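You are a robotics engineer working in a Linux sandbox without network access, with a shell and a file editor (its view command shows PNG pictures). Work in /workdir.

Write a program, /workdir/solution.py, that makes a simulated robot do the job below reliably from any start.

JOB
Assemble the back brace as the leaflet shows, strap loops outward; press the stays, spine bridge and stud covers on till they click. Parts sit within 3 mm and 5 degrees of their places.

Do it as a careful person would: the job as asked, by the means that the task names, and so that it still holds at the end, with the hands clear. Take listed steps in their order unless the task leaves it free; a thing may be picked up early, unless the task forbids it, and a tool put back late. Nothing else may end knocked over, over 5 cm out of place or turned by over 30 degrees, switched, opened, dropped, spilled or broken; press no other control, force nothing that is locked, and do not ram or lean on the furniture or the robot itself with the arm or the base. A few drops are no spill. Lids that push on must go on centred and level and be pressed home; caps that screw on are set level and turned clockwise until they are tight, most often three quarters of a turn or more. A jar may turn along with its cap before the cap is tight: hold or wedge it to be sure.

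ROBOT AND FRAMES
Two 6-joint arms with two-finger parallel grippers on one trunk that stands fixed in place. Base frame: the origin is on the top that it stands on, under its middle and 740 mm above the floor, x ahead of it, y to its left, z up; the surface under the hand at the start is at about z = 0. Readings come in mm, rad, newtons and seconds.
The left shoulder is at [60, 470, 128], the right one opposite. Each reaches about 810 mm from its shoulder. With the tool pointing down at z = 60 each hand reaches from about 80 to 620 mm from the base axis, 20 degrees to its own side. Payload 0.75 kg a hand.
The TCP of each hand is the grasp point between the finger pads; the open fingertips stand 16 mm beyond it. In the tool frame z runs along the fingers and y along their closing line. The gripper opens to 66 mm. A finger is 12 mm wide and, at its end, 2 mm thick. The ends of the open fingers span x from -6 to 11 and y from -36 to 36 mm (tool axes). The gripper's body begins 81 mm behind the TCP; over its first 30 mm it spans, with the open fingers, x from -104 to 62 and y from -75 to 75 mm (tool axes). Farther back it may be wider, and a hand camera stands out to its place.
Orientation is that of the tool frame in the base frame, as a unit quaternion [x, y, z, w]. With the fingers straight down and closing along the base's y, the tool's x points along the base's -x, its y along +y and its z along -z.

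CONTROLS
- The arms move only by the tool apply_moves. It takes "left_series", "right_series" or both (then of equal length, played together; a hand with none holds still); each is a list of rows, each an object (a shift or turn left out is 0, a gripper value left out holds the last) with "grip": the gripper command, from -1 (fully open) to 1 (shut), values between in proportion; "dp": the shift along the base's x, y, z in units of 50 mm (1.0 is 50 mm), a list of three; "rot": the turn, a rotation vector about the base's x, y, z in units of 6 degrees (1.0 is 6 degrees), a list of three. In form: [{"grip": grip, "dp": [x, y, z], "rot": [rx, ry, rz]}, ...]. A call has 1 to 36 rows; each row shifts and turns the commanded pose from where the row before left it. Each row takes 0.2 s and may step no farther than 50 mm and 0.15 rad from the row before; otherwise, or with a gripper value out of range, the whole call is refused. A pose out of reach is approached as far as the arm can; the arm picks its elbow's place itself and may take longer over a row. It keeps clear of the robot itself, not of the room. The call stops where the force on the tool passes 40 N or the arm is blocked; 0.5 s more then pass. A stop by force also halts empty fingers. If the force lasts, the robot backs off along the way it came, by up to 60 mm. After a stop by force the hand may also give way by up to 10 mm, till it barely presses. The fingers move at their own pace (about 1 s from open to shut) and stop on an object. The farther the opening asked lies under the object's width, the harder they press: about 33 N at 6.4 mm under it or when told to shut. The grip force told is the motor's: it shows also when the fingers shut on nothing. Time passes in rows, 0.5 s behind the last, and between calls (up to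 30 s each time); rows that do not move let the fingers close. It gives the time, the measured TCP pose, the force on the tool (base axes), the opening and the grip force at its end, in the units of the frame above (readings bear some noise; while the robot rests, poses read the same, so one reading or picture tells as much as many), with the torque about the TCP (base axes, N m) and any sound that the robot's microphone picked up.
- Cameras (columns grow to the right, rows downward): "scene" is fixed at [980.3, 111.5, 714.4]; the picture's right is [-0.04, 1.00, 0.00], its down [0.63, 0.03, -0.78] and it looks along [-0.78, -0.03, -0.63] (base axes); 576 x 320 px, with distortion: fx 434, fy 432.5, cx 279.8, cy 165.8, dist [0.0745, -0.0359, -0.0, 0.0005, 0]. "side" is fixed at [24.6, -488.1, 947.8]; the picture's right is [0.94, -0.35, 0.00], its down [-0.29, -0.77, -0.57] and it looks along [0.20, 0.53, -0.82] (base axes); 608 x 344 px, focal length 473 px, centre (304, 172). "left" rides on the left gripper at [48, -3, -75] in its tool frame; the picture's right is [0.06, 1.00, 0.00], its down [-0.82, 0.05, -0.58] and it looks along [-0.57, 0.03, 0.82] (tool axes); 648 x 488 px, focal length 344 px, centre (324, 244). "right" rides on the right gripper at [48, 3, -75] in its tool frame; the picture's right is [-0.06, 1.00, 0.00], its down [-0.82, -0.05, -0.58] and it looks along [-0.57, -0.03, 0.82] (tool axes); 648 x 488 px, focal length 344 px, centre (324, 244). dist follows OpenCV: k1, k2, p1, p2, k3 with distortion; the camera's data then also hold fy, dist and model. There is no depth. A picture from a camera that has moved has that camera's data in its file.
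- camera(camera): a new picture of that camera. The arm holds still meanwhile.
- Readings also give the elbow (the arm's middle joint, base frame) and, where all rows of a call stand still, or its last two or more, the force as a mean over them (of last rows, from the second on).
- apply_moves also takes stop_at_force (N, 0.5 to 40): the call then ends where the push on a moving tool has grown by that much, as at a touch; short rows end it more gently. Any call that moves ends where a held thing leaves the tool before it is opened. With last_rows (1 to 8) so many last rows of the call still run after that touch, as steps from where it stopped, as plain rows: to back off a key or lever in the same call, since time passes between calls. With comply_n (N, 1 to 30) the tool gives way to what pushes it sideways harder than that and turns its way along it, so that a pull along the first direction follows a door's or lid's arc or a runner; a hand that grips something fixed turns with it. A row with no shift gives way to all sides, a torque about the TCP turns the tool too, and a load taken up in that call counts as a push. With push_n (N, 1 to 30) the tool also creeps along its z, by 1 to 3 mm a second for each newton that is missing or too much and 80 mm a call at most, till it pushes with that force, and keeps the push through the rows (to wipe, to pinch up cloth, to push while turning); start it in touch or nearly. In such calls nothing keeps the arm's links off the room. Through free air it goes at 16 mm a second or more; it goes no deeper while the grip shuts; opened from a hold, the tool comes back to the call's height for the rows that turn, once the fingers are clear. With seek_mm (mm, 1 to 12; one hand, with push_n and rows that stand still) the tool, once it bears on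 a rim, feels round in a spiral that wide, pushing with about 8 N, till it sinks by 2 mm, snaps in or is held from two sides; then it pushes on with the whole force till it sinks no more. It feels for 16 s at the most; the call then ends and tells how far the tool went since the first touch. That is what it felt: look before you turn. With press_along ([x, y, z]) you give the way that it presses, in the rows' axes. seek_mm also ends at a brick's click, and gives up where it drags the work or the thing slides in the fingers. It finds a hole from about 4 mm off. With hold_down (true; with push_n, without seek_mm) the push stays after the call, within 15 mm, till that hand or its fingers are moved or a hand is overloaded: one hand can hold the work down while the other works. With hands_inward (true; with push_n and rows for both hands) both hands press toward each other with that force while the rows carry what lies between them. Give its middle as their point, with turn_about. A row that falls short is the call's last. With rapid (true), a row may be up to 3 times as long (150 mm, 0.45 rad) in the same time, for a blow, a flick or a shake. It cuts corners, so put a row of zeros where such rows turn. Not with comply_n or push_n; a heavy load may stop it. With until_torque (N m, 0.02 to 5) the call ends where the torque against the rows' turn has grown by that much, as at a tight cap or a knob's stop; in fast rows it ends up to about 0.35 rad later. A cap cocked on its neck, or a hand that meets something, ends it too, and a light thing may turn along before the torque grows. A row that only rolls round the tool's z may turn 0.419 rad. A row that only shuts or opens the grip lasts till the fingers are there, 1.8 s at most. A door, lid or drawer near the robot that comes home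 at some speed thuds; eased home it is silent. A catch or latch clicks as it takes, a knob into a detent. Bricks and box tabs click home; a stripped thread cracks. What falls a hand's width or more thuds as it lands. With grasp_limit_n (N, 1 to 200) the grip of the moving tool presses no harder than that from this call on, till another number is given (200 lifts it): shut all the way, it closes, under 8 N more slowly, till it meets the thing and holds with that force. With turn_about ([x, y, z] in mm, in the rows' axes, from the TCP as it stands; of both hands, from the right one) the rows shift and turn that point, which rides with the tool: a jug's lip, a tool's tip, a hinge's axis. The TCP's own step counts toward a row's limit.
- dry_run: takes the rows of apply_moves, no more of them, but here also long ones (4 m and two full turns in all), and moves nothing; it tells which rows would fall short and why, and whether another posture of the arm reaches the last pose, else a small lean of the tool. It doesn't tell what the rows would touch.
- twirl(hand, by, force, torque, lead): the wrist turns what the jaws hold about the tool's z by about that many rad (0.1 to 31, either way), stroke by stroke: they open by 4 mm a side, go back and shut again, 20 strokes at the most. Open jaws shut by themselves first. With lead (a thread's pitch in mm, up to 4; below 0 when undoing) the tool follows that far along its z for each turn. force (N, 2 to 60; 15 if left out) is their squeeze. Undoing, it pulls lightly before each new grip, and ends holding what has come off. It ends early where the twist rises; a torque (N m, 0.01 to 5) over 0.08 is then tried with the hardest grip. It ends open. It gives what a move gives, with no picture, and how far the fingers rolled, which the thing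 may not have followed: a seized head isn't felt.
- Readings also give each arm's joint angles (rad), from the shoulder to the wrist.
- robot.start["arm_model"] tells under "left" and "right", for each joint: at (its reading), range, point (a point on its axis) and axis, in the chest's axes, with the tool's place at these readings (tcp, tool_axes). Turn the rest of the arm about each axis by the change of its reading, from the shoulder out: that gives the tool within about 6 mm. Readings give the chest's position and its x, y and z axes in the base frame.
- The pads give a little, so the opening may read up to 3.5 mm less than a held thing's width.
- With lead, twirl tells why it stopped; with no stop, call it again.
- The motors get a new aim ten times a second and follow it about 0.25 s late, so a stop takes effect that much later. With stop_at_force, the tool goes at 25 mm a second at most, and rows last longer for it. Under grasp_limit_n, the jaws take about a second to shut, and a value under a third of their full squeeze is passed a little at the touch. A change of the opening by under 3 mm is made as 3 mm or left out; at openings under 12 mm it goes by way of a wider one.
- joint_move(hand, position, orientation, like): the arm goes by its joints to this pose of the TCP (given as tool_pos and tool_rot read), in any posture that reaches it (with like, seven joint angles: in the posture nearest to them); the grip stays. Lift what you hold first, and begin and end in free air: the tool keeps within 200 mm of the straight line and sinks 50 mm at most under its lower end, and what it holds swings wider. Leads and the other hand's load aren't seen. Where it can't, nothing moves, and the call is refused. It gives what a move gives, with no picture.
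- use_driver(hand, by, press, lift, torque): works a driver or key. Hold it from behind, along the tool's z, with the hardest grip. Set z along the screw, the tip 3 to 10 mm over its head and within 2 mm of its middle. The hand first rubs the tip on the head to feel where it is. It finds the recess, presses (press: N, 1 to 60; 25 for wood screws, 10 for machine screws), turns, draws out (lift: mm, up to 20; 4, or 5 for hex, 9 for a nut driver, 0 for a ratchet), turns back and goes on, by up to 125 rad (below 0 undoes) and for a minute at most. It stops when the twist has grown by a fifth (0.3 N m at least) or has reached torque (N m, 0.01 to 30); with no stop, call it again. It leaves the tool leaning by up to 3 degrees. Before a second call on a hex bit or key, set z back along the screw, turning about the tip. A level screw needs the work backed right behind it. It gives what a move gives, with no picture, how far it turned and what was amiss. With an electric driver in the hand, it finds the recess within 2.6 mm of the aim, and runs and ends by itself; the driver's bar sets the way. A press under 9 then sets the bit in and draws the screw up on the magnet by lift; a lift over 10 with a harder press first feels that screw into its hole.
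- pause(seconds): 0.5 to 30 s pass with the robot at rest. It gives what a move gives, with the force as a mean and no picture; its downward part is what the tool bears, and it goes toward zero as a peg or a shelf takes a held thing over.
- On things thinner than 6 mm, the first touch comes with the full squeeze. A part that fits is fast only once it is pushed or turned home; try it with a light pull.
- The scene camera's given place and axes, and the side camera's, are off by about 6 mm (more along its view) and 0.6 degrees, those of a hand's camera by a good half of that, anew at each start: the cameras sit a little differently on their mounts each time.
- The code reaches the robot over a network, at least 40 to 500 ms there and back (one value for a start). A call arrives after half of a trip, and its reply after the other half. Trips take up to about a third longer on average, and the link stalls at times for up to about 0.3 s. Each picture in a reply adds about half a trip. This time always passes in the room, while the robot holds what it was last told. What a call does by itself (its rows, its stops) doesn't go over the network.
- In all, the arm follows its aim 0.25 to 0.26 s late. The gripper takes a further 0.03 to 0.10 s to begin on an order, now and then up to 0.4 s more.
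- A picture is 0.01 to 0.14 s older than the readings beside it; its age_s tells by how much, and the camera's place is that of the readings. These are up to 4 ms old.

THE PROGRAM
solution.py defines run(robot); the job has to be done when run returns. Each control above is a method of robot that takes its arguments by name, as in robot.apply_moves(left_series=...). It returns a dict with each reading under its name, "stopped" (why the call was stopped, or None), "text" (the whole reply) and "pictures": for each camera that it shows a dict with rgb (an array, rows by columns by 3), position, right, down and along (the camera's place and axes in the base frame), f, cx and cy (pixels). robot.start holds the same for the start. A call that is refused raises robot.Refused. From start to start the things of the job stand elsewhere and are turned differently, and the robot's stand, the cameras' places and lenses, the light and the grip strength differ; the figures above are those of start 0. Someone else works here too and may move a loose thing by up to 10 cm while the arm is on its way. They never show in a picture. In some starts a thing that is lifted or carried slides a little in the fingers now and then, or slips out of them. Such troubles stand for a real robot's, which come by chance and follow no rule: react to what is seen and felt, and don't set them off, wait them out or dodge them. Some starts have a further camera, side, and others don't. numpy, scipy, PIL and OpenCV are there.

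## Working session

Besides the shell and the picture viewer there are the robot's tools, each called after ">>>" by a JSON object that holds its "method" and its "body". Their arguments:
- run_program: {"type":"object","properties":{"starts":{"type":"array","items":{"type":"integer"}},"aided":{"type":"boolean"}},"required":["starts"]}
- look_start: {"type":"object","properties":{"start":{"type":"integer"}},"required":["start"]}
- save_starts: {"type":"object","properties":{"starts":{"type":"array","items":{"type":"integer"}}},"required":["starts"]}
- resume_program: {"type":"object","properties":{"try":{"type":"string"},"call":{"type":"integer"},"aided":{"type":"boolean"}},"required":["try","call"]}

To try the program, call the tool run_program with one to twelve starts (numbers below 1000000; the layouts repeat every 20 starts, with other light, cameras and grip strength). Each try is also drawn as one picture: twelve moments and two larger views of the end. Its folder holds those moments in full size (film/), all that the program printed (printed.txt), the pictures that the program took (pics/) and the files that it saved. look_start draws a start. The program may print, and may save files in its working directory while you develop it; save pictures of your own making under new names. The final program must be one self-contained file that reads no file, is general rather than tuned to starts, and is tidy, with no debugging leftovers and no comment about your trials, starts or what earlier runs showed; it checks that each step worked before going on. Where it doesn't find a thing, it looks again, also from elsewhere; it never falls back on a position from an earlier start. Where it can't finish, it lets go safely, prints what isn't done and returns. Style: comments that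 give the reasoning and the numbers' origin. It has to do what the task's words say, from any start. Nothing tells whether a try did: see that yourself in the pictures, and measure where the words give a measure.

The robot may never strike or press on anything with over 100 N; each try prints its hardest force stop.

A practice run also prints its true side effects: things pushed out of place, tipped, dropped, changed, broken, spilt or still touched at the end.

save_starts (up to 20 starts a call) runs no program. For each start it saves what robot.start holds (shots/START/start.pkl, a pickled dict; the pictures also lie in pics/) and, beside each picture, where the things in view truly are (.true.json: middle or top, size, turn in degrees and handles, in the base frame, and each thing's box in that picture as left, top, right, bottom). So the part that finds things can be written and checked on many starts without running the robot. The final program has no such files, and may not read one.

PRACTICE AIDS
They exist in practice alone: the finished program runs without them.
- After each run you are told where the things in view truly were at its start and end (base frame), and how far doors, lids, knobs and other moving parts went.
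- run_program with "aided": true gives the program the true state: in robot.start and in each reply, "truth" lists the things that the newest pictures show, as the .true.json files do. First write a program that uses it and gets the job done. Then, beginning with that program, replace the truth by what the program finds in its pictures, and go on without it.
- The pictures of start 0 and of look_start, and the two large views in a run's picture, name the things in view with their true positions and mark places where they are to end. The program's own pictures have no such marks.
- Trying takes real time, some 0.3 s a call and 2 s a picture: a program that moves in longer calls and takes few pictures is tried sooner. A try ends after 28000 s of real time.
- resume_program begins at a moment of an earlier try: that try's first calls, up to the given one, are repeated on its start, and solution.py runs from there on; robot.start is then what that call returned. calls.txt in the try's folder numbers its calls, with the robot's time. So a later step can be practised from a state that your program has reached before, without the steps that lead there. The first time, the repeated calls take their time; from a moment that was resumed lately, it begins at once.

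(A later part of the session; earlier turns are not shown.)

```bash
cd /workdir; sed -n 1,300p src/j_job.py
```

```text
# ----------------------------------------------------------------------------------------------
# The job.
# ----------------------------------------------------------------------------------------------

ORIGIN = np.eye(4)
TRIES = 12  # for each step
CARRYING = 14.0  # mm a row; a part that falls out at this pace does not roll far
# Where to aim on the next try if a part has come down on top of its guide.  The guides take in
# misses of about 1.3 mm, and the arm's scatter alone makes a second try at the middle worthwhile.
RETRIES = 1.2 * np.array([(0, 0), (0, 0), (1, 0), (-1, 0), (0, 1), (0, -1), (2, 0), (-2, 0), (0, 0)])


class Job:
    """What is known of the work, and the steps that get it done."""

    def __init__(self, robot):
        self.robot = robot  #DEBUG
        self.arms = [Arm(robot, hand) for hand in ("left", "right")]
        self.random = np.random.default_rng(1)
        self.ground = stamped(np.zeros(MAP_CELLS, np.float32), [(JIG, ORIGIN), (PANEL, ORIGIN)])
        self.tall = np.zeros(MAP_CELLS, np.float32)
        self.panel = ORIGIN  # it has up to a millimetre of play in its jig
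        self.loose, self.fitted = [], {}  # fitted: the part for each finished step's number
        self.suspects = []  # spots at which a part was thought to be but could not be taken
        self.busy = self.arms[0]  # the arm that need not be parked

    # What is where.

    def parts(self, but=None):
        return [part for part in self.loose + list(self.fitted.values()) if part is not but]

    def undone(self):
        return [number for number in range(len(STEPS)) if number not in self.fitted]

    def bodies(self, but=None):
        return [(PANEL, self.panel)] + [part.body for part in self.parts(but)]

    def room(self, but=None, daring=False):
        """Daring takes 2 mm off all sides of the low things, which a finger can slide down along."""
        heights = stamped(self.ground, [part.body for part in self.parts(but)])
        return Room(np.maximum(cv2.erode(heights, np.ones((5, 5))) if daring else heights, self.tall))

    def look(self, arm):
        view = arm.look()
        self.debug_view(view)  #DEBUG
        return view

    # Getting about.

    def park(self, arm):
        """High over the arm's own end of the table, out of the other one's way."""
        tool = arm.base @ pose((230, arm.side * 400, 260), leaning(-arm.side * 20 * DEG))
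        arm.follow([arm.solve(tool)], opening=FULL_OPENING)

    def use(self, arm):
        """Only one hand is over the work at a time."""
        if self.busy is not arm:
            self.withdraw(self.busy)
            self.park(self.busy)
        self.busy = arm

    def off_mast(self, arm, T):
        """T, moved ahead till the hand can turn all round without meeting the mast."""
        x, y, _ = apply(inv(arm.stand()), T[:3, 3])
        return pose(X * max(np.sqrt(max(190 ** 2 - y ** 2, 0)) - x, 0)) @ T

    def rise(self, arm, height):
        """The first 20 mm are straight up, out of whatever is round the fingers."""
        now = arm.tool()
        if apply(now, TIP)[2] < height - 3:
            first = arm.straight(arm.overhead(now, min(height, apply(now, TIP)[2] + 20)), pitch=7)
            arm.follow(first + [arm.solve(arm.overhead(now, height), first[-1])], rest=0, shift=20.0)

    def withdraw(self, arm):
        """Up and away from the mast: from there the hand can go anywhere."""
        self.rise(arm, 150)
        clear = arm.overhead(self.off_mast(arm, arm.tool()), 150)
        if np.linalg.norm(gap(clear, arm.tool())[:2]) > 5:
            arm.slide(clear, rest=0)

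    def travel(self, arm, goal, load=np.zeros((0, 3)), opening=None):
        """Takes the hand to the goal on the lowest level on which the way is free, so that a part
        that slips out has not far to fall.  The load is points of that part, in the tool frame."""
        self.use(arm)
        room, now = self.room(), arm.tool()
        points = np.vstack([hand_at(max(arm.opening, opening or 0)), load])
        last = arm.solve(goal)
        for height, detour in itertools.product((55, 80, 125, 150, 180, 220), (False, True)):
            up, over = (arm.overhead(T, height) for T in (now, goal))
            path = [arm.solve(up, arm.joints), arm.solve(over, last)]
            if detour:
                path[1:1] = [arm.solve(arm.overhead(self.off_mast(arm, T), height), near)
                             for T, near in zip((up, over), path)]
            stations = [arm.tool(joints) for a, b in zip(path, path[1:])
                        for joints in np.linspace(a, b, int(np.abs(b - a).max() / 0.02) + 2)]
            # The way has to be as clear as its ends are.
            ends = min(room.margin(apply(T, points), above=10) for T in (up, over))
            within = all(arm.chain.within(joints, 0.03) for joints in path[1:-1])
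            if ends and within and all(room.margin(apply(T, points), above=10) >= ends for T in stations):
                break
        self.debug_say(arm, f"travel {height} {detour}") if height > 55 or detour else None  #DEBUG
        self.rise(arm, height)
        lower = gap(over, goal)[2] > 2
        arm.follow(path[1:], opening=opening, rest=1 if lower else 2, shift=CARRYING if len(load) else ROW_SHIFT)
        if arm.astray:
            arm.take_aim()
            arm.follow(path[-1:], rest=2)
        if lower:
            arm.slide(goal, rest=2)

    # Calibrating and surveying.

    def sight_panel(self, view):
        """Lets the arm learn from a view, if it shows enough of the panel."""
        fit, camera = view.arm.sight(view)
        if fit.seen > 50 and fit.support > 0.7:
            view.arm.learn(view, fit, camera)

    def telling_view(self, arm, like):
        """Of 60 poses from which the camera sees the panel, the one that tells most about the arm."""
        options = []
        for _ in range(5000):
            yaw, pitch, roll = self.random.uniform((-170, -20, -25), (60, 35, 25))
            x, y, distance = self.random.uniform((-50, -20, 160), (30, 80, 260))
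            axes = leaning(arm.side * yaw * DEG, pitch * DEG) @ rot(X * roll * DEG)
            # The middle of the strip that the fingers leave free lies 14 degrees off the tool's axis.
            eye = np.array([x, arm.side * y, PANEL_TOP]) - axes @ unit([-0.25, 0, 1]) * distance
            tool = pose(eye - axes @ arm.finger_mount[:3, 3], axes)
            if tool[2, 3] > 95 and -190 < tool[0, 3] < 20 and arm.reaches(tool):
                joints = arm.solve(tool)
                camera, rates = arm.camera(joints)
                pixels = Edges(like, PANEL, ORIGIN, camera=camera).rates(camera[:3, 3])[:, :6]
                information = pixels.T @ pixels
                information = np.linalg.solve(np.eye(6) + information @ arm.UNEXPLAINED, information)
                gain = np.linalg.slogdet(np.eye(6) + information @ rates @ arm.covariance @ rates.T)[1]
                options.append((gain * (len(pixels) > 150), joints))
            if len(options) == 60:
                break
        return max(options, key=lambda option: option[0])[1]

    def calibrate(self, arm):
        """Finds the panel, and learns the arm's errors from six more views of it."""
        self.use(arm)
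        for x, y, yaw in ((340, 100, 55), (300, 170, 90), (340, 170, 20), (240, 100, 40), (320, 300, 90)):
            tool = arm.base @ pose((x, arm.side * y, 215), leaning(-arm.side * yaw * DEG, 5 * DEG))
            arm.follow([arm.solve(tool)], rest=2)
            view = self.look(arm)
            found = find_panel(view)
            if found:
                break
        else:
            raise Trouble("the panel is not to be seen")
        panel = view.camera @ inv(found[1])
        arm.base = inv(level(*panel[:2, 3], 0, yaw_of(panel))) @ arm.base
        arm.learn(view, *found)
        for _ in range(6):
            arm.follow([self.telling_view(arm, view)], rest=2)
            view = self.look(arm)
            self.sight_panel(view)

    def sweep(self, arm, variation=np.zeros(2)):
        """Five views that cover the arm's half of the table; each shows a strip 145 mm wide."""
        self.use(arm)
        self.withdraw(arm)
        views = []
        for y, z, pitch in ((110, 205, 8), (190, 235, 0), (300, 235, 0), (410, 235, 0), (520, 235, 0)):
            spot = np.array([295, y, z]) + np.r_[variation, 0]
            tool = arm.base @ pose(spot * [1, arm.side, 1], leaning(-arm.side * 90 * DEG, pitch * DEG))
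            arm.follow([arm.solve(tool)], opening=FULL_OPENING, rest=2)
            views.append(self.look(arm))
            self.debug_mark(survey=True)  #DEBUG
        return views

    def take_stock(self, views):
        """Finds everything afresh, beginning where it was last seen or was meant to go."""
        shoulders, basket = [arm.chain.shoulder for arm in self.arms], find_basket(views)
        self.tall = tall_things(self.arms[0].stand(), shoulders, basket)
        views = [past(view, basket) for view in views]

        def refit(part, *sigmas):
            spot = part.pose[:3, 3]
            others = around(self.parts(part), spot)
            return Fit(nearest(views, spot), part.kind.shape, part.pose, doubt(part.pose, sigmas), others)

        def missed(part):
            """Whether a fitted part that no catch holds is not seen, although nothing covers it."""
            under = any(other.top > part.top + 3 and covered(part.pose[:3, 3], other) for other in self.fitted.values())
            return not (part.kind.clicks or under or refit(part, 0.7, 0.7, 0.3, 0.3, 0.3, 0.5).good)

        doubted = [number for number, part in self.fitted.items() if missed(part)]
        wanted = [STEPS[number][0] for number in self.undone() + doubted]
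        search = Search(views, wanted, list(self.fitted.values()), self.suspects)
        for part in self.loose:
            search.offer(part.kind, refit(part, 2, 2, 0.2, 0.2, 0.2, 2))
        for kind, place in (STEPS[number] for number in self.undone()[:1]):
            search.offer(kind, refit(Part(kind, self.panel @ place), 4, 1.5, kind.entry / 4, 1, 2, 1.5))
        self.loose = search.found
        # The tall things have bright rims, and no part's middle comes nearer to them than half its width.
        barred = cv2.dilate(self.tall, np.ones((13, 13))) > 8
        search.comb(stamped(self.ground, self.bodies()[1:]), barred)
        # A fitted part may merely lie in shadow.  It has come off only if one too many lies about.
        for number in doubted:
            kind = STEPS[number][0]
            needed = sum(STEPS[other][0] is kind for other in self.undone())
            if sum(part.kind.upright is kind for part in self.loose) > needed:
                del self.fitted[number]
        self.debug_stock()  #DEBUG

    def survey(self, views=()):
        """Looks the table over, and again from farther out and in for as long as a part is missing."""
        for ahead in (0, 80, -60):
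            if ahead or not views:
                variation = self.random.uniform((-20, 0), (20, 50)) + [ahead, 0]
                arms = sorted(self.arms, key=lambda arm: arm is not self.busy)
                views = [*views] + [view for arm in arms for view in self.sweep(arm, variation)]
            self.take_stock(views)
            if len(self.loose) == len(self.undone()):
                break

    # Taking a part.

    def approach(self, arm, part, tool, opening):
        """Hovers over a part and looks at it, since it may have been moved.  The tool's pose is given
        for where the part was last seen, and returned for where it is now."""
        hover = arm.hover(tool)
        wide = self.room().margin(apply(hover, hand_at(FULL_OPENING)), above=10) == Room.MARGINS[-1]
        self.travel(arm, hover, opening=FULL_OPENING if wide else opening)
        view, others = self.look(arm), self.bodies(part)
        ground = stamped(self.ground, others[1:])
        # One view alone could take a shadow's edge for the part's, so the old pose has the first say,
        # and one far from it counts only if it fits clearly.
        fits = []
        for reach in (0.8, 2.5, 7):
            fits.append(fit_stance([view], part.kind, *part.pose[:2, 3], yaw_of(part.pose), ground, others,
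                                   shift=reach, turn=min(reach * 0.75, 4), before=part.pose))
            if fits[-1][1].quality > 0.8:
                break
        else:
            fits.pop()
        kind, fit = fits[-1]
        self.debug_fit("lying", part.pose, fit, view)  #DEBUG
        if not fit.good:
            self.suspects.append(part.pose[:3, 3])
            raise Trouble(f"the {part.kind.name} is no longer where it was")
        if kind is not part.kind or kind.turns and abs(gap(fit.pose, part.pose)[5]) > 15 * DEG:
            part.kind, part.pose = kind, fit.pose
            raise Trouble(f"the {kind.name} lies otherwise than it seemed to")
        seek_strip(view, part, fit.pose)
        seen = kind.spun_like(fit.pose, part.pose)
        tool, part.pose = seen @ inv(part.pose) @ tool, seen
        if arm.stretch(raised(tool, RUN_IN)) > WRIST_REACH + 6:
            raise Trouble(f"the {part.kind.name} has got out of reach")
        self.travel(arm, raised(tool, RUN_IN), opening=opening)
        return tool

    def check_width(self, arm, grip, part):
        if not -4 < arm.opening - grip.width < 1:  # the pads give by up to 3.5 mm
            raise Trouble(f"the {part.kind.name} is not between the fingers")

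    def pick(self, part, transfer):
        """Returns the part's pose in the tool frame."""
        arm, grip = transfer.arm, transfer.grip
        opening = grip.opening + (5 if transfer.margin == Room.MARGINS[-1] else 0)
        part.pose = transfer.start
        target = self.approach(arm, part, transfer.start @ grip.tool, opening)
        for _ in range(3):  # a joint may stick on the way down and take the fingers aside
            miss = arm.settle(target)
            self.debug_say(arm, "down", miss)  #DEBUG
            if np.hypot(*miss[:2]) < 2 or miss[2] < -3:
                break
        if np.abs(miss).max() > 3:
            raise Trouble(f"the fingers met something on the way down to the {part.kind.name}")
        arm.jaws(0)
        self.debug_say(arm, "shut")  #DEBUG
        if arm.opening < 2:
            self.suspects.append(part.pose[:3, 3])
        self.check_width(arm, grip, part)
        # Shutting brings the part into the middle between the pads, and square with them.
        off = gap(inv(arm.tool()) @ target @ inv(grip.tool), inv(grip.tool))
        return nudged(inv(grip.tool), off * [1, 0, 1, 0, 1, 0])

    def drag(self, part, room):
        """Draws a part into the open under the fingertips."""
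        found = plan_drag(self.arms, part, room)
        if not found:
            self.suspects.append(part.pose[:3, 3])
            raise Trouble(f"the fingers cannot get at the {part.kind.name}")
        (arm, touch, alike), shift = found
        self.debug_say(arm, f"drag {touch.label} {shift}")  #DEBUG
        target = self.approach(arm, part, alike @ touch.tool, touch.opening)
        arm.jaws(touch.opening)
        arm.lower(raised(target, -1), touch.toe)
        start, joints = arm.tool(), arm.joints
        # The soft arm trails its command as it drags, so the command may go well past the end.
        for share in np.arange(0, 1.7, 5 / np.linalg.norm(shift)):
            joints = arm.solve(pose(shift * share) @ start, joints)
            arm.push(joints, 8)
            went = gap(arm.tool(), start)[:3] * [1, 1, 0]
            self.debug_say(arm, "dragged", went)  #DEBUG
```

```bash
cd /workdir; sed -n 300,569p src/j_job.py; cat /tmp/t202.py
```

```text
            self.debug_say(arm, "dragged", went)  #DEBUG
            if went @ shift > shift @ shift:
                break
        arm.relax()
        part.pose = pose(went) @ part.pose
        self.approach(arm, part, pose(went) @ target, touch.opening)

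    # Putting it on.

    def see_held(self, view, part, held):
        """The part's pose in the tool frame.  The pads fix it sideways; between them it may have slid
        or swung.  Of a stay just one end shows, which is too little to follow a large slide by; such
        a stay misses its pocket and is picked up anew."""
        tool = view.arm.tool(view.joints)
        sigmas = (0.7, 0.15, 0.6, 0.4, 1, 0.3) if part.kind.tint == WHITE else (3, 0.25, 3, 0.7, 5, 0.6)
        lever = shifting(tool[:3, 3], (tool @ held)[:3, 3])
        fit = Fit([view], part.kind.shape, tool @ held, lever @ doubt(tool, sigmas, apply(tool, TIP)) @ lever.T)
        self.debug_fit("held", tool @ held, fit, view)  #DEBUG
        held = inv(tool) @ fit.pose if fit.good else held
        seek_strip(view, part, tool @ held)
        if part.plain:
            part.kind = part.kind.flipped
            raise Trouble(f"the {part.kind.name} shows its underside")
        return held

    def see_place(self, view, kind, place, held):
        """How what carries a place is shifted: the carrier under a pulley, else the panel."""
        play = doubt(self.panel, (0.8, 0.8, 0.2, 0.05, 0.05, 0.3))
        fit = Fit([view], PANEL, self.panel, play, self.bodies()[1:] + [held])
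        self.debug_fit("panel", self.panel, fit, view, False)  #DEBUG
        if fit.seen > 30 and fit.support > 0.7:
            self.panel = level(*fit.pose[:2, 3], 0, yaw_of(fit.pose))
        if kind is not PULLEY:
            return self.panel
        number = next(n for n, (other, T) in enumerate(STEPS) if other is CARRIER and T[1, 3] == place[1, 3])
        carrier, seat = self.fitted[number], self.panel @ STEPS[number][1]
        play = doubt(seat, (0.6, 0.6, 0.2, 0.2, 0.1, 0.5))
        fit = Fit([view], CARRIER.shape, seat, play, self.bodies(carrier) + [held])
        self.debug_fit("carrier", seat, fit, view, False)  #DEBUG
        carrier.pose = level(*fit.pose[:2, 3], seat[2, 3], yaw_of(fit.pose)) if fit.good else seat
        return carrier.pose @ inv(STEPS[number][1])

    def let_go(self, arm, grip):
        arm.relax()
        arm.jaws(grip.opening)
        self.rise(arm, HOVER)

    def lay_over(self, arm, kind, T):
        """Takes the top of a standing part along an arc to the ground, bearing on it lightly so that
        its foot stays where it is and it turns between the pads."""
        start, joints = arm.tool(), arm.joints
        for share in np.linspace(0, 1, 13):
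            joints = arm.solve(pose(swing(kind, T, share)) @ start, joints)
            arm.push(joints, 5)
            self.debug_say(arm, "swung", arm.miss(pose(swing(kind, T, share)) @ start, TIP))  #DEBUG

    def put(self, part, transfer, held, final):
        """Lowers the part onto its guide, or onto a free spot, and lets go of it there."""
        arm, grip, kind = transfer.arm, transfer.grip, part.kind
        entry, end = kind.entry if final else 0, transfer.end
        self.travel(arm, raised(end @ inv(held), entry + RUN_IN), apply(held, kind.shape.hull))
        self.forget_clicks()
        for retry in RETRIES if final else RETRIES[:2]:
            self.check_width(arm, grip, part)
            if not kind.turned:  # at so large a lean there is no room to make up for a swing in the fingers
                view = self.look(arm)
                held = self.see_held(view, part, held)
            if final:
                end = self.see_place(view, kind, transfer.end, (kind.shape, arm.tool() @ held)) @ transfer.end
            along = 2.5 if kind.tint == WHITE else 1  # a stay's pocket takes in more that way, and it is seen less well
            target = end @ pose((retry[0] * along, retry[1], 0)) @ inv(held)
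            if arm.stretch(raised(target, entry + RUN_IN)) > WRIST_REACH + 6 or tilt_of(held @ grip.tool) > 15 * DEG:
                raise Trouble(f"the {kind.name} has slid too far in the fingers")
            # The fingertips stop short of the ground if the part sits higher in them than planned.
            stop = max(grip.drop + (apply(grip.tool, grip.toe) - apply(inv(held), grip.toe))[2], 0) if grip.drop else 0
            height = arm.lower(target, held[:3, 3], entry, stop)
            self.debug_say(arm, f"lowered {height:.1f}")  #DEBUG
            if height < max(min(entry / 2, 5), stop + 3):
                if kind is kind.upright.flipped and tilt_of(end) > 60 * DEG:
                    self.lay_over(arm, kind, end)
                part.pose = end
                return self.let_go(arm, grip)
            arm.slide(raised(target, entry + RUN_IN), rest=2, shift=12.0)
        raise Trouble(f"the {kind.name} would not go on")

    def carry(self, part, transfer, final):
        """A part that is still in the hand when something goes wrong is laid back where it was."""
        arm, grip = transfer.arm, transfer.grip
        held = self.pick(part, transfer)
        self.loose.remove(part)
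        try:
            self.put(part, transfer, held, final)
        except Trouble:
            if 3 < arm.opening < grip.opening - 2:
                self.travel(arm, raised(part.pose @ inv(held), RUN_IN), apply(held, part.kind.shape.hull))
                arm.lower(part.pose @ inv(held), stop=grip.drop and 1)
                self.let_go(arm, grip)
            raise
        finally:
            self.loose.append(part)

    def inspect(self, arm, part):
        """Looks closely at a part that should be at its place, and returns it as it is seen."""
        arm.jaws(FULL_OPENING)
        view = self.look(arm)
        fit = Fit([view], part.kind.shape, part.pose, doubt(part.pose, (1, 1, 1.5, 1, 1, 0.7)), self.bodies(part))
        self.debug_fit("seated", part.pose, fit, view)  #DEBUG
        # The long white and purple parts have plain edges all round, so a poor fit means that they lie
        # otherwise; the edges of the others are lost here and there in shadows.
        if not (fit.quality > 0.75 if part.kind.tint in (WHITE, PURPLE) else fit.good):
            raise Trouble(f"the {part.kind.name} is not seen at its place")
        seek_strip(view, part, fit.pose)
        return Part(part.kind, fit.pose)

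    def seated(self, part, place):
        """Whether the part is down on its guides, which then hold it well within the 3 mm and 5 degrees.
        One that has yet to click stands a little proud."""
        if part.kind.turned:
            return False
        beside, above = part.kind.misfit(part.pose, self.panel @ place)
        # A stay rides on its pocket's wall when it is 2.5 mm out; what is on a pin cannot be so far out.
        return beside < (2.5 if part.kind.tint == WHITE else 3.5) and above < (5 if part.kind.clicks else 3.5)

    def touch_for(self, part, tries):
        found = plan_touch(self.arms, part, self.room(), self.varied(touches_for(part.kind), tries))
        if not found:
            raise Trouble(f"the fingers cannot get on top of the {part.kind.name}")
        return found

    def press_home(self, part, tries):
        """Presses on the part's top, harder each time, till it clicks."""
        arm, touch, alike = self.touch_for(part, tries)
        target = raised(alike @ touch.tool, -1)
        self.travel(arm, raised(target, RUN_IN + 6), opening=touch.opening)
        arm.jaws(touch.opening)
        height = arm.lower(target, touch.toe, 3, -3)
        self.debug_say(arm, f"touch {arm.hand} {touch.label} {height:.1f}")  #DEBUG
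        # Before it clicks a part stands up to 2 mm proud; a stay with one end beside its pocket, 2.7.
        if -2.4 < height < 2.2 + tries / 2 and not self.clicked():
            # The robot breaks off at 40 N, but a quarter of a second late; that is kept for a stiff part.
            arm.press([12, 16, 20, 24, 27, 30, 32, 34, 34, 35, 35] + [48] * (tries > 0 and not part.plain))
        self.debug_say(arm, "pushed", arm.miss(target, touch.toe))  #DEBUG
        arm.relax()
        self.rise(arm, HOVER)
        if not self.clicked() and part.plain:
            part.kind = part.kind.flipped
            raise Trouble(f"the {part.kind.name} did not click, and shows its underside")
        if not self.clicked():
            raise Trouble(f"the {part.kind.name} did not click")

    def forget_clicks(self):
        for arm in self.arms:
            arm.clicks = 0

    def clicked(self):
        return any(arm.clicks for arm in self.arms)

    def varied(self, grips, tries):
        """What went wrong once is tried in another way."""
        for grip in grips:
            grip.cost += self.random.uniform(0, 2 * tries)
        return grips

    def choose(self, kind, place):
        """A part that already lies at the place goes first, then one that has fallen onto the panel
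        and is in the way.  Else parts from the left go to the places on the left, which come first."""
        def claim(part):
            distance = np.linalg.norm(gap(part.pose, place)[:2])
            return -min(distance, 15), (np.abs(part.pose[:2, 3]) < 130).all(), part.pose[1, 3]

        parts = [part for part in self.loose if part.kind.upright is kind]
        if not parts:
            raise Trouble(f"no {kind.name} is to be seen")
        return max(parts, key=claim)

    def fit_part(self, number, tries):
        """Brings a part to that step's place, by as many transfers as it takes, and presses it home."""
        kind, place = STEPS[number]
        part = self.choose(kind, place)
        for arm in self.arms:
            arm.take_aim()
        if self.seated(part, place):  # so says the survey, from afar
            arm, touch, alike = self.touch_for(part, tries)
            self.travel(arm, arm.hover(alike @ touch.tool))
            part.pose = self.inspect(arm, part).pose
        for _ in range(8):
            if self.seated(part, place):
                break
            room = self.room(part, daring=tries > 3)
            transfer, final = plan(self.arms, part, place, room, self.varied(grips_for(part.kind), tries))
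            self.debug_plan(number, part, transfer, final)  #DEBUG
            if transfer is None:
                self.drag(part, room)
            elif final and part.kind.turned:
                self.carry(part, transfer, False)
                part.kind, part.pose = part.kind.turned, part.pose @ inv(part.kind.release)
            else:
                self.carry(part, transfer, final)
                if final and not self.seated(self.inspect(transfer.arm, part), place):
                    raise Trouble(f"the {kind.name} does not sit at its place")
        else:
            raise Trouble(f"the {kind.name} could not be brought to its place")
        if kind.clicks:
            part.pose = self.panel @ place
            if not self.clicked():  # a soft catch takes as the part is set down
                self.press_home(part, tries)
            self.forget_clicks()
        self.loose.remove(part)
        self.fitted[number] = part

    def begin(self):
        """Calibrates both arms and finds the parts."""
        for arm in self.arms:
            self.park(arm)
        views = []
        for arm in self.arms:
            self.calibrate(arm)
            for view in self.sweep(arm):
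                self.sight_panel(view)
                views.append(view)
        for view in views:
            view.camera = view.arm.camera(view.joints)[0]
        self.survey(views)

    def step(self, number, tries):
        """Does that step, and first any before it that turn out to have come undone."""
        # The covers will hide the pulleys, so all is looked over once more before they go on.
        if tries or STEPS[number][0] is COVER and STEPS[number - 1][0] is PULLEY:
            self.survey()
        while number not in self.fitted:
            self.fit_part(self.undone()[0], tries)

    def persist(self, task, attempt):
        """Makes attempts, each told how many went before it, till one gets through."""
        for tries in range(TRIES):
            try:
                if tries:
                    self.free_hand()
                return attempt(tries)
            except (Trouble, ValueError) as trouble:  # the latter if a pose cannot be worked out
                print(f"Trouble in {task}: {trouble}.")
        raise Trouble(f"{task} failed {TRIES} times")

    def free_hand(self):
        """Lets go and gets into free air.  What the arm has learnt of its joints may be to blame, too."""
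        arm = self.busy
        arm.relax()
        arm.jaws(min(arm.opening + RELEASE, FULL_OPENING))
        self.rise(arm, HOVER)
        arm.start_afresh()

    def finish(self):
        """Lets go, takes the hand clear of the work and tells what is left to do."""
        for move in (self.free_hand, lambda: self.withdraw(self.busy), lambda: self.park(self.busy)):
            with contextlib.suppress(Trouble, ValueError):
                move()
        left = [f"{STEPS[number][0].name} (step {number + 1})" for number in self.undone()]
        print("Not fitted: " + ", ".join(left) + "." if left else "The brace is assembled.")


def run(robot):
    job = Job(robot)
    try:
        job.persist("the first look", lambda tries: job.begin())
        for number in range(len(STEPS)):
            job.persist(f"step {number + 1}", functools.partial(job.step, number))
    except Trouble as trouble:
        print(f"Giving up: {trouble}.")
    finally:
        job.finish()
import sys; sys.path.insert(0,'/workdir/dev')
from offline import *
job,vs=first_look(sys.argv[1])
ims=[]
for a in job.arms:
    print(a.hand,'joints',(a.errors[:6]/DEG).round(1),'stand',a.errors[6:9].round(1),(a.errors[9:12]/DEG).round(2),'mount',a.errors[12:15].round(2),(a.errors[15:]/DEG).round(2))
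    print('  stand z',a.stand()[:3,3].round(1),'finger-read',pose6(inv(a.read_mount)@a.finger_mount).round(2), 'mount pos',a.finger_mount[:3,3].round(2),a.read_mount[:3,3].round(2))
    for joints,seen,info in a.sightings:
        m=gap(seen,a.camera(joints)[0]); print('    ',m[:3].round(2),(m[3:]/DEG).round(2),round(m@info@m,1))
    pic=job.robot.start['pictures'][a.hand]; guess=inv(a.read_mount); lever=shifting(np.zeros(3),guess[:3,3]); v=View(pic,np.eye(4))
    fit=Fit([v],finger_shape(66.),guess,lever@spread(2.2,2.2,4.5,.35,.35,.35)@lever.T); print('  fit',fit.count,fit.support,fit.weakest,fit.swell)
    ims.append(draw(v,[fit],1.5))
cv2.imwrite('/tmp/m.png',np.hstack(ims))
```

```bash
cd /workdir; ls shots | tr '\n' ' '; echo; cat dev/offline.py; cat dev/harness.py; cat dev/build.py; cat dev/stub.sh; df -h /workdir | tail -1
```

```text
0 1 10 101 103 104 106 107 109 11 110 12 13 14 15 16 17 18 19 2 202 205 3 4 5 6 7 8 9 
# replays the first look of a run of the built program from its pics: job,views=first_look(RUN)
import sys,glob,json; sys.path.insert(0,'/workdir/dev')
from harness import *
import core
class Fake:
    class Refused(Exception): pass
    n=0
    def __init__(s,run):
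        s.start=pickle.load(open(f"/workdir/shots/{run.split('start')[1]}/start.pkl",'rb'))
        s.files=sorted((f for f in glob.glob(f'/workdir/runs/{run}/pics/*.png') if int(f.split('/')[-1].split('_')[0])),key=lambda f:int(f.split('/')[-1].split('_')[0]))
    def camera(s,camera):
        f=s.files.pop(0); s.last=f; assert camera in f,(camera,f); j=json.load(open(f[:-4]+'.json')); j['rgb']=cv2.imread(f)[:,:,::-1].copy()
        return dict(text='',pictures={camera:j})
    def joint_move(s,**k): return dict(text='')
def first_look(run):
    for name in('follow','send','slide'): setattr(Arm,name,lambda *a,**k:None)
    Job.telling_view=lambda *a:None; Job.withdraw=Job.park=lambda *a:None
    look=Arm.look
    def near(self):
        j=json.load(open(self.robot.files[0][:-4]+'.json'))
        self.joints=self.chain.posture(pose(j['position'],orthonormal([j[k] for k in('right','down','along')]))@inv(self.read_mount)); return look(self)
    Arm.look=near
    job=Job(Fake(run)); got=[]; survey=Job.survey; Job.survey=lambda self,views=(): got.extend(views)
    job.begin(); Job.survey=survey
    return job,got
if __name__=='__main__':
    job,vs=first_look(sys.argv[1])
    core.self_debug=lambda k,p,s,f,S: k.tint==WHITE and print('   ',k.name+star(k),p[:2],round(float(s),2),f.count,round(f.support,2),round(f.weakest,2),round(f.balance),f.pose[:3,3].round(),round(yaw_of(f.pose)/DEG),round(tilt_of(f.pose)/DEG))
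    job.take_stock(vs)
from exp import *
cv2.setNumThreads(1)
import exp,os,time,sys
LOG=open('log.txt','w',buffering=1) if '/runs/' in os.getcwd() else sys.stdout
import builtins,core
def print(*a): builtins.print(*a,file=LOG)
def both(*a): print(*a); builtins.print(*a)
def brief(*a):
    a=(str(a[0]).replace('Trouble in step','Step'),)+a[1:]
    print(*a)
    if 'injected' not in str(a[0]): builtins.print(str(a[0])[:70])
core.print=brief
def star(k): return '^' if k is k.upright.flipped else '*'*k.stances.index(k)
Job.debug_plan=lambda self,n,p,t,final: print(n,p.kind.name+star(p.kind),p.pose[:3,3].round(),t and (t.arm.hand,t.grip.label,round(float(t.cost),1),final))
def dv(self,view):
    KEPT.append(keep(view)); KEPT[-1]['call']=self.robot.n; KEPT[-1]['bodies']=[(p.kind.name,p.pose) for p in self.parts()]; KEPT[-1]['rgb']=cv2.imencode('.png',view.rgb)[1]
    if not self.loose and not self.fitted: KEPT[-1]['view']=view
def dfit(self,what,T,fit,view,picture=True):
    d=inv(T)@fit.pose
    print('  ',what,f'#{len(KEPT)-1}',fit.count,round(fit.support,2),round(fit.weakest,2),pose6(d).round(1),'z %.1f'%fit.pose[2,3])
    KEPT[-1].setdefault('fits',[]).append((what,fit.pose,T))
    if picture: cv2.imwrite(f'fit_{len(KEPT)-1:03d}_{what}.jpg',draw(view,[fit],1.5))
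Job.debug_view=dv; Job.debug_fit=dfit
Job.debug_mark=lambda self,**k: KEPT[-1].update(k)
TR=[]; OFFSET=[0]; import resource
Arm.debug_trace=lambda self,m: TR.append(m.round(1).tolist())
Arm.debug_lag=lambda self,lag: lag>14 and np.linalg.norm(self.force)<10 and print('   lag',f'@{self.robot.n}',round(lag),self.force.round())
def dsay(self,a,t,miss=None):
    print('  ',t,f'@{self.robot.n}','z %.1f'%tip(a)[2],'F',a.force.round(0),'w',a.opening,'' if miss is None else miss.round(1),a.reply['stopped'] or '',a.reply.get('heard') or '',str(TR).replace(' ','') if TR else ''); TR.clear()
Job.debug_say=dsay
Job.debug_stock=lambda self: print('   stock',len(self.loose),'of',19-len(self.fitted),[(p.kind.name[:1]+p.kind.name[-3:]+star(p.kind),*p.pose[:3,3].round().astype(int).tolist(),round(tilt_of(p.pose)/DEG)) for p in self.loose if not self.fitted or self.undone() and p.kind.upright is STEPS[self.undone()[0]][0]])
import core
NAMES={k:v for k,v in vars(core).items() if isinstance(v,(Kind,Shape))}
NAMES.pop('stay',None)
NAMES.update(CAP_ON_SIDE=CAP.stances[1],CAP_UPSIDE_DOWN=CAP.stances[2],PULLEY_ON_EDGE=PULLEY.stances[1])
for _n,_k in list(NAMES.items()):
    if isinstance(_k,Kind) and _k.upright.turns:
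        if _k.flipped: NAMES[_n+'^']=_k.flipped
        for _i,_s in enumerate(s for s in _k.stances[1:] if s is not _k.flipped): NAMES[_n+'*'*(_i+1)]=_s
Rec.shapes={id(v):(v,k) for k,v in NAMES.items()}
def save(job):
    for j in KEPT:
        if 'view' in j: j['camera']=j.pop('view').camera
    pickle.dump(dict(views=KEPT,offset=OFFSET[0],stands=[a.stand() for a in job.arms]),open('views.pkl','wb'))
def ck(job,name):
    checkpoint(job.robot,name,job)
def load_ck(robot,run,name):
    import glob
    return restore(robot,glob.glob(f'/workdir/runs/{run}/ck_*_{name}.pkl')[0],NAMES)
DROP=dict(armed=False,done=set(),steps=(),rng=None)
_rows,_put=Arm.rows,Job.put
def rows(self,rows):
    side=np.linalg.norm(sum((np.array(r.get('dp',[0,0,0.]))[:2]*50 for r in rows),np.zeros(2)))
    if DROP['armed'] and side>50 and len(rows)>3:
        DROP['armed']=False; k=int(DROP['rng'].integers(len(rows)//4,len(rows)-1)); rows=[dict(r) for r in rows[:k+3]]
        rows[k]['grip']=1-2*(self.opening+9)/66; _rows(self,rows); r=_rows(self,[{'grip':1}]); r['stopped']='injected'; return r
    return _rows(self,rows)
def put(self,part,transfer,held,final):
    n=self.undone()[0]
    if n in DROP['steps'] and n not in DROP['done']: DROP['done'].add(n); DROP['armed']=True
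    try: return _put(self,part,transfer,held,final)
    finally: DROP['armed']=False
Arm.rows,Job.put=rows,put
def force_flip(job,n):
    """practice only: lays an upright part on its back"""
    kind=STEPS[n][0]; part=max((p for p in job.loose if p.kind is kind),key=lambda p:p.pose[1,3]); real=kind.flipped
    kind.add_upside_down(kind.shape,real.grips,kind.depths[0]+2*(kind is CARRIER)); part.kind=kind.flipped; part.kind.size=kind.size
    stances=part.kind.stances=[part.kind]
    try:
        for _ in range(4):
            t,final=plan(job.arms,part,STEPS[n][1],job.room(part),grips_for(part.kind)); job.debug_plan(n,part,t,final)
            job.carry(part,t,False)
            if final: break
    except Trouble as e: both('flip',e)
    kind.flipped=real; part.kind=kind; job.free_hand(); job.survey()
def drive(robot,resume=None,until=19,drops=(),seed=0,flips=()):
    DROP.update(steps=drops,rng=np.random.default_rng(int(abs(robot.start['left_tool_pos'][0])*10)+seed))
    t=time.process_time(); job=load_ck(Rec(robot),resume[0],f's{resume[1]}') if resume else Job(Rec(robot))
    OFFSET[0]=job.robot.n; job.__dict__.setdefault('suspects',[]); job.loose=list(job.loose)
    for p in job.parts(): p.__dict__.setdefault('plain',False)
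    for a in job.arms: a.__dict__.setdefault('astray',False)
    try:
        if resume and len(resume)>2:  # from any call of that step on
            job.robot.n=OFFSET[0]=resume[2]
            for a in job.arms: a.note(robot.start); a.take_aim()
            job.busy=min(job.arms,key=lambda a:abs(a.tool()[1,3])+3*a.tool()[2,3]); job.free_hand(); job.survey()
        if not resume: job.persist('the first look',lambda t: job.begin()); save(job)
        for n in range(resume[1] if resume else 0,until): 
            ck(job,f's{n}'); print('   state',*[((a.drift*1000).round().astype(int),(a.friction/FRICTION).round(1)) for a in job.arms])
            if n in flips: force_flip(job,n)
            job.persist(f'step {n+1}',functools.partial(job.step,n))
    except Trouble as e: both('GIVING UP',e)
    finally:
        job.finish()
        save(job); both('done',len(job.fitted),'cpu',round(time.process_time()-t),'MB',resource.getrusage(0).ru_maxrss//1024)
def built_view(job,run,n,opening=66.):
    import glob
    f=glob.glob(f'/workdir/runs/{run}/pics/{n:03d}_*.png')[0]; a=job.arms['right' in f.split('/')[-1]]
    j=json.load(open(f[:-4]+'.json')); j['rgb']=cv2.imread(f)[:,:,::-1].copy()
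    q=a.chain.posture(pose(j['position'],orthonormal([j[k] for k in('right','down','along')]))@inv(a.read_mount))
    v=View(j,a.camera(q)[0]); v.arm,v.joints,v.opening=a,q,opening; v.free=free_of_fingers(v,a.finger_mount,opening); return v
import glob,re,sys
parts=[''.join(l for l in open(p) if '#DEBUG' not in l).strip('\n') for p in sorted(glob.glob('/workdir/src/*.py'))]
text=parts[0]+'\n\n'+'\n\n\n'.join(parts[1:])+'\n'
text=re.sub(r'\n{4,}','\n\n\n',text)
compile(text,'solution.py','exec')
open(sys.argv[1] if len(sys.argv)>1 else '/workdir/solution.py','w').write(text)
print(len(text.splitlines()),'lines; longest',max(map(len,text.splitlines())),'debug' in text.lower())
#!/bin/bash
# usage: stub.sh [drive arguments]
printf "import sys; sys.path.insert(0,'/workdir/dev')\nfrom harness import *\ndef run(robot): drive(robot,$1)\n" > /workdir/solution.py
/dev/vda        252G  5.6G   76G   7% /
```

>>> {"method": "save_starts", "body": {"starts": [300,301,302,303,304,305,306,307,308,309,310,311,312,313,314,315,316,317,318,319]}}

```text
shots/300: start.pkl, pics/000_scene.true.json, pics/000_right.true.json, pics/000_left.true.json, pics/000_side.true.json
shots/301: start.pkl, pics/000_scene.true.json, pics/000_right.true.json, pics/000_left.true.json, pics/000_side.true.json
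shots/302: start.pkl, pics/000_scene.true.json, pics/000_right.true.json, pics/000_left.true.json, pics/000_side.true.json
shots/303: start.pkl, pics/000_scene.true.json, pics/000_right.true.json, pics/000_left.true.json, pics/000_side.true.json
shots/304: start.pkl, pics/000_scene.true.json, pics/000_right.true.json, pics/000_left.true.json, pics/000_side.true.json
shots/305: start.pkl, pics/000_scene.true.json, pics/000_right.true.json, pics/000_left.true.json, pics/000_side.true.json
shots/306: start.pkl, pics/000_scene.true.json, pics/000_right.true.json, pics/000_left.true.json, pics/000_side.true.json
shots/307: start.pkl, pics/000_scene.true.json, pics/000_right.true.json, pics/000_left.true.json, pics/000_side.true.json
shots/308: start.pkl, pics/000_scene.true.json, pics/000_right.true.json, pics/000_left.true.json, pics/000_side.true.json
shots/309: start.pkl, pics/000_scene.true.json, pics/000_right.true.json, pics/000_left.true.json, pics/000_side.true.json
shots/310: start.pkl, pics/000_scene.true.json, pics/000_right.true.json, pics/000_left.true.json, pics/000_side.true.json
shots/311: start.pkl, pics/000_scene.true.json, pics/000_right.true.json, pics/000_left.true.json, pics/000_side.true.json
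shots/312: start.pkl, pics/000_scene.true.json, pics/000_right.true.json, pics/000_left.true.json, pics/000_side.true.json
shots/313: start.pkl, pics/000_scene.true.json, pics/000_right.true.json, pics/000_left.true.json, pics/000_side.true.json
shots/314: start.pkl, pics/000_scene.true.json, pics/000_right.true.json, pics/000_left.true.json, pics/000_side.true.json
shots/315: start.pkl, pics/000_scene.true.json, pics/000_right.true.json, pics/000_left.true.json, pics/000_side.true.json
shots/316: start.pkl, pics/000_scene.true.json, pics/000_right.true.json, pics/000_left.true.json, pics/000_side.true.json
shots/317: start.pkl, pics/000_scene.true.json, pics/000_right.true.json, pics/000_left.true.json, pics/000_side.true.json
shots/318: start.pkl, pics/000_scene.true.json, pics/000_right.true.json, pics/000_left.true.json, pics/000_side.true.json
shots/319: start.pkl, pics/000_scene.true.json, pics/000_right.true.json, pics/000_left.true.json, pics/000_side.true.json
```

```bash
cd /workdir; ls runs | wc -l; ls runs/054_start200/pics | head -8; ls runs/*/pics/000_left.png 2>/dev/null | wc -l; cat dev/exp.py | head -40; cat dev/core.py
```

```text
125
000_left.json
000_left.png
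000_right.json
000_right.png
000_scene.json
000_scene.png
000_side.json
000_side.png
48
from core import *
from rec import Rec,checkpoint,restore
import models
np.set_printoptions(precision=2,suppress=True,linewidth=200)
KEPT=[]
def keep(v): return dict(rgb=v.rgb,hand=v.arm.hand,joints=v.joints,opening=v.opening,f=v.f,cx=v.centre[0]+.5,cy=v.centre[1]+.5,camera=v.arm.camera(v.joints)[0],free=np.packbits(v.free),tool=v.arm.tool(v.joints))
def look(a,**extra):
    v=a.look(); KEPT.append(dict(keep(v),**extra)); pickle.dump(dict(views=KEPT),open('views.pkl','wb')); return v
def go(a,T,**k):
    q=a.solve(T)
    if q is None: print('unreachable',a.hand,T[:3,3],a.stretch(T)); q=a.solve(T,a.joints)
    return a.follow([q],**k)
def park(a): go(a,a.base@pose((230,a.side*400,260),leaning(-a.side*20*DEG)))
def grip_pose(x,height,yaw,pitch):
    R=leaning(yaw,pitch); return pose(np.array([x,0,height+4.9*abs(np.sin(pitch))])-R@TIP,R)
def tip(a): return apply(a.tool(),TIP)
def say(a,t): print(t,tip(a),'F',a.force.round(1),'w',a.opening,a.reply[a.hand+'_grip_force'],a.reply['stopped'] or '',[ (k,v) for k,v in a.reply.items() if 'sound' in k or 'hear' in k])
def jaws(a,w,**k): 
    a.asked_opening=w; a.note(a.robot.apply_moves(**{a.hand+'_series':[{'grip':1-2*w/66}]},**k))
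def pose6(T): return np.r_[T[:3,3],rotvec(T[:3,:3])/DEG]
import json
import glob,os
for _f in [os.path.basename(p)[:-3] for p in sorted(glob.glob('/workdir/src/*.py'))]: exec(compile(open(f'/workdir/src/{_f}.py').read(),f'/workdir/src/{_f}.py','exec'))
def loadview(path):
    j=json.load(open(path[:-4]+'.json')); j['rgb']=cv2.imread(path)[:,:,::-1].copy()
    U,_,V=np.linalg.svd(np.array([j['right'],j['down'],j['along']]).T)
    v=View(j,pose(j['position'],U@V)); v.path=path; return v
def draw(view,fits,s=2):
    im=cv2.resize(view.rgb[:,:,::-1],None,fx=s,fy=s,interpolation=cv2.INTER_CUBIC)
    im[~cv2.resize(view.free.astype(np.uint8),None,fx=s,fy=s,interpolation=cv2.INTER_NEAREST).astype(bool),0]+=40
    for f in fits:
        if not f.count: continue
        k=0
        for v,e in f.sets:
            if v is view:
                for p,m in zip(e.pixel,f.miss[k:k+len(e)]):
                    cv2.circle(im,tuple(int(round(a)) for a in((p+0.5)*s-0.5)*16),16,(0,255,0) if abs(m)<0.6 else (255,255,0) if abs(m)<1.2 else (0,0,255),-1,cv2.LINE_AA,4)
            k+=len(e)
    return im
def nominal_mount(h):
    s=1 if h=='left' else -1
    return pose((47.9,-3*s,-74.5),rot(Z*-s*3.45*DEG)@rot(Y*-35*DEG)@np.array([[0,-1,0],[1,0,0],[0,0,1.]]))
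def fit_mount(views,h,opening=66.):
    M=nominal_mount(h); vs=[]
    import copy
    for v in views: u=copy.copy(v); u.camera=np.eye(4); vs.append(u)
    # tool pose in the camera frame
    T=inv(M); A=np.eye(6); t=T[:3,3]; A[:3,3:]=-np.array([[0,-t[2],t[1]],[t[2],0,-t[0]],[-t[1],t[0],0]])
    f=Fit(vs,[(finger_shape(opening),np.eye(4))],T,A@spread(2.2,2.2,4.5,.35,.35,.35)@A.T)
    return inv(f.pose),f
import pickle
def loadviews(d):
    D=pickle.load(open(f'/workdir/runs/{d}/views.pkl','rb')); out=[]
    for j in D['views']:
        if j['rgb'].ndim<3: j['rgb']=cv2.imdecode(j['rgb'],1)
        v=View(j,j['camera']); v.free=np.unpackbits(j['free']).reshape(v.free.shape).astype(bool); v.hand=j['hand']; v.joints=j['joints']; v.opening=j['opening']; out.append(v)
    return out,D
def topdown(views,z,x0=-380,x1=200,y0=-620,y1=620,s=1.0):
    """rows: x from far to near; columns: y from left to right (robot's view)"""
    xs=np.arange(x1,x0,-s); ys=np.arange(y1,y0,-s)
    P=np.stack([*np.meshgrid(xs,ys,indexing='ij'),np.full((len(xs),len(ys)),float(z))],-1)
    best=np.zeros(P.shape[:2]); im=np.zeros(P.shape,np.uint8)
    for v in views:
        px=v.project(P); d=P-v.camera[:3,3]; r=np.linalg.norm(d,axis=-1)
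        w=v.shows(px)*(d@v.camera[:3,2]>20)*(-d[...,2]/r)**3
        c=cv2.remap(v.rgb,px.astype(np.float32),None,cv2.INTER_LINEAR)
        m=w>best; im[m]=c[m]; best[m]=w[m]
    return im[:,:,::-1].copy()
def grid(im,x0,x1,y0,y1,s,step=20):
    for x in range(int(np.ceil(x0/step)*step),int(x1),step):
        r=int(round((x1-x)/s)); im[r,::4]=(255,0,0); cv2.putText(im,str(x),(1,r-2),0,.35,(200,0,0))
    for y in range(int(np.ceil(y0/step)*step)+step,int(y1),step):
        c=int(round((y1-y)/s)); im[::4,c]=(255,0,0); cv2.putText(im,str(y),(c+1,10),0,.35,(200,0,0))
    return im
```

>>> {"method": "save_starts", "body": {"starts": [320,321,322,323,324,325,326,327,328,329,330,331,332,333,334,335,336,337,338,339]}}

```text
shots/320: start.pkl, pics/000_scene.true.json, pics/000_right.true.json, pics/000_left.true.json, pics/000_side.true.json
shots/321: start.pkl, pics/000_scene.true.json, pics/000_right.true.json, pics/000_left.true.json, pics/000_side.true.json
shots/322: start.pkl, pics/000_scene.true.json, pics/000_right.true.json, pics/000_left.true.json, pics/000_side.true.json
shots/323: start.pkl, pics/000_scene.true.json, pics/000_right.true.json, pics/000_left.true.json, pics/000_side.true.json
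shots/324: start.pkl, pics/000_scene.true.json, pics/000_right.true.json, pics/000_left.true.json, pics/000_side.true.json
shots/325: start.pkl, pics/000_scene.true.json, pics/000_right.true.json, pics/000_left.true.json, pics/000_side.true.json
shots/326: start.pkl, pics/000_scene.true.json, pics/000_right.true.json, pics/000_left.true.json, pics/000_side.true.json
shots/327: start.pkl, pics/000_scene.true.json, pics/000_right.true.json, pics/000_left.true.json, pics/000_side.true.json
shots/328: start.pkl, pics/000_scene.true.json, pics/000_right.true.json, pics/000_left.true.json, pics/000_side.true.json
shots/329: start.pkl, pics/000_scene.true.json, pics/000_right.true.json, pics/000_left.true.json, pics/000_side.true.json
shots/330: start.pkl, pics/000_scene.true.json, pics/000_right.true.json, pics/000_left.true.json, pics/000_side.true.json
shots/331: start.pkl, pics/000_scene.true.json, pics/000_right.true.json, pics/000_left.true.json, pics/000_side.true.json
shots/332: start.pkl, pics/000_scene.true.json, pics/000_right.true.json, pics/000_left.true.json, pics/000_side.true.json
shots/333: start.pkl, pics/000_scene.true.json, pics/000_right.true.json, pics/000_left.true.json, pics/000_side.true.json
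shots/334: start.pkl, pics/000_scene.true.json, pics/000_right.true.json, pics/000_left.true.json, pics/000_side.true.json
shots/335: start.pkl, pics/000_scene.true.json, pics/000_right.true.json, pics/000_left.true.json, pics/000_side.true.json
shots/336: start.pkl, pics/000_scene.true.json, pics/000_right.true.json, pics/000_left.true.json, pics/000_side.true.json
shots/337: start.pkl, pics/000_scene.true.json, pics/000_right.true.json, pics/000_left.true.json, pics/000_side.true.json
shots/338: start.pkl, pics/000_scene.true.json, pics/000_right.true.json, pics/000_left.true.json, pics/000_side.true.json
shots/339: start.pkl, pics/000_scene.true.json, pics/000_right.true.json, pics/000_left.true.json, pics/000_side.true.json
```

>>> {"method": "save_starts", "body": {"starts": [340,341,342,343,344,345,346,347,348,349,350,351,352,353,354,355,356,357,358,359]}}

```text
shots/340: start.pkl, pics/000_scene.true.json, pics/000_right.true.json, pics/000_left.true.json, pics/000_side.true.json
shots/341: start.pkl, pics/000_scene.true.json, pics/000_right.true.json, pics/000_left.true.json, pics/000_side.true.json
shots/342: start.pkl, pics/000_scene.true.json, pics/000_right.true.json, pics/000_left.true.json, pics/000_side.true.json
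shots/343: start.pkl, pics/000_scene.true.json, pics/000_right.true.json, pics/000_left.true.json, pics/000_side.true.json
shots/344: start.pkl, pics/000_scene.true.json, pics/000_right.true.json, pics/000_left.true.json, pics/000_side.true.json
shots/345: start.pkl, pics/000_scene.true.json, pics/000_right.true.json, pics/000_left.true.json, pics/000_side.true.json
shots/346: start.pkl, pics/000_scene.true.json, pics/000_right.true.json, pics/000_left.true.json, pics/000_side.true.json
shots/347: start.pkl, pics/000_scene.true.json, pics/000_right.true.json, pics/000_left.true.json, pics/000_side.true.json
shots/348: start.pkl, pics/000_scene.true.json, pics/000_right.true.json, pics/000_left.true.json, pics/000_side.true.json
shots/349: start.pkl, pics/000_scene.true.json, pics/000_right.true.json, pics/000_left.true.json, pics/000_side.true.json
shots/350: start.pkl, pics/000_scene.true.json, pics/000_right.true.json, pics/000_left.true.json, pics/000_side.true.json
shots/351: start.pkl, pics/000_scene.true.json, pics/000_right.true.json, pics/000_left.true.json, pics/000_side.true.json
shots/352: start.pkl, pics/000_scene.true.json, pics/000_right.true.json, pics/000_left.true.json, pics/000_side.true.json
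shots/353: start.pkl, pics/000_scene.true.json, pics/000_right.true.json, pics/000_left.true.json, pics/000_side.true.json
shots/354: start.pkl, pics/000_scene.true.json, pics/000_right.true.json, pics/000_left.true.json, pics/000_side.true.json
shots/355: start.pkl, pics/000_scene.true.json, pics/000_right.true.json, pics/000_left.true.json, pics/000_side.true.json
shots/356: start.pkl, pics/000_scene.true.json, pics/000_right.true.json, pics/000_left.true.json, pics/000_side.true.json
shots/357: start.pkl, pics/000_scene.true.json, pics/000_right.true.json, pics/000_left.true.json, pics/000_side.true.json
shots/358: start.pkl, pics/000_scene.true.json, pics/000_right.true.json, pics/000_left.true.json, pics/000_side.true.json
shots/359: start.pkl, pics/000_scene.true.json, pics/000_right.true.json, pics/000_left.true.json, pics/000_side.true.json
```

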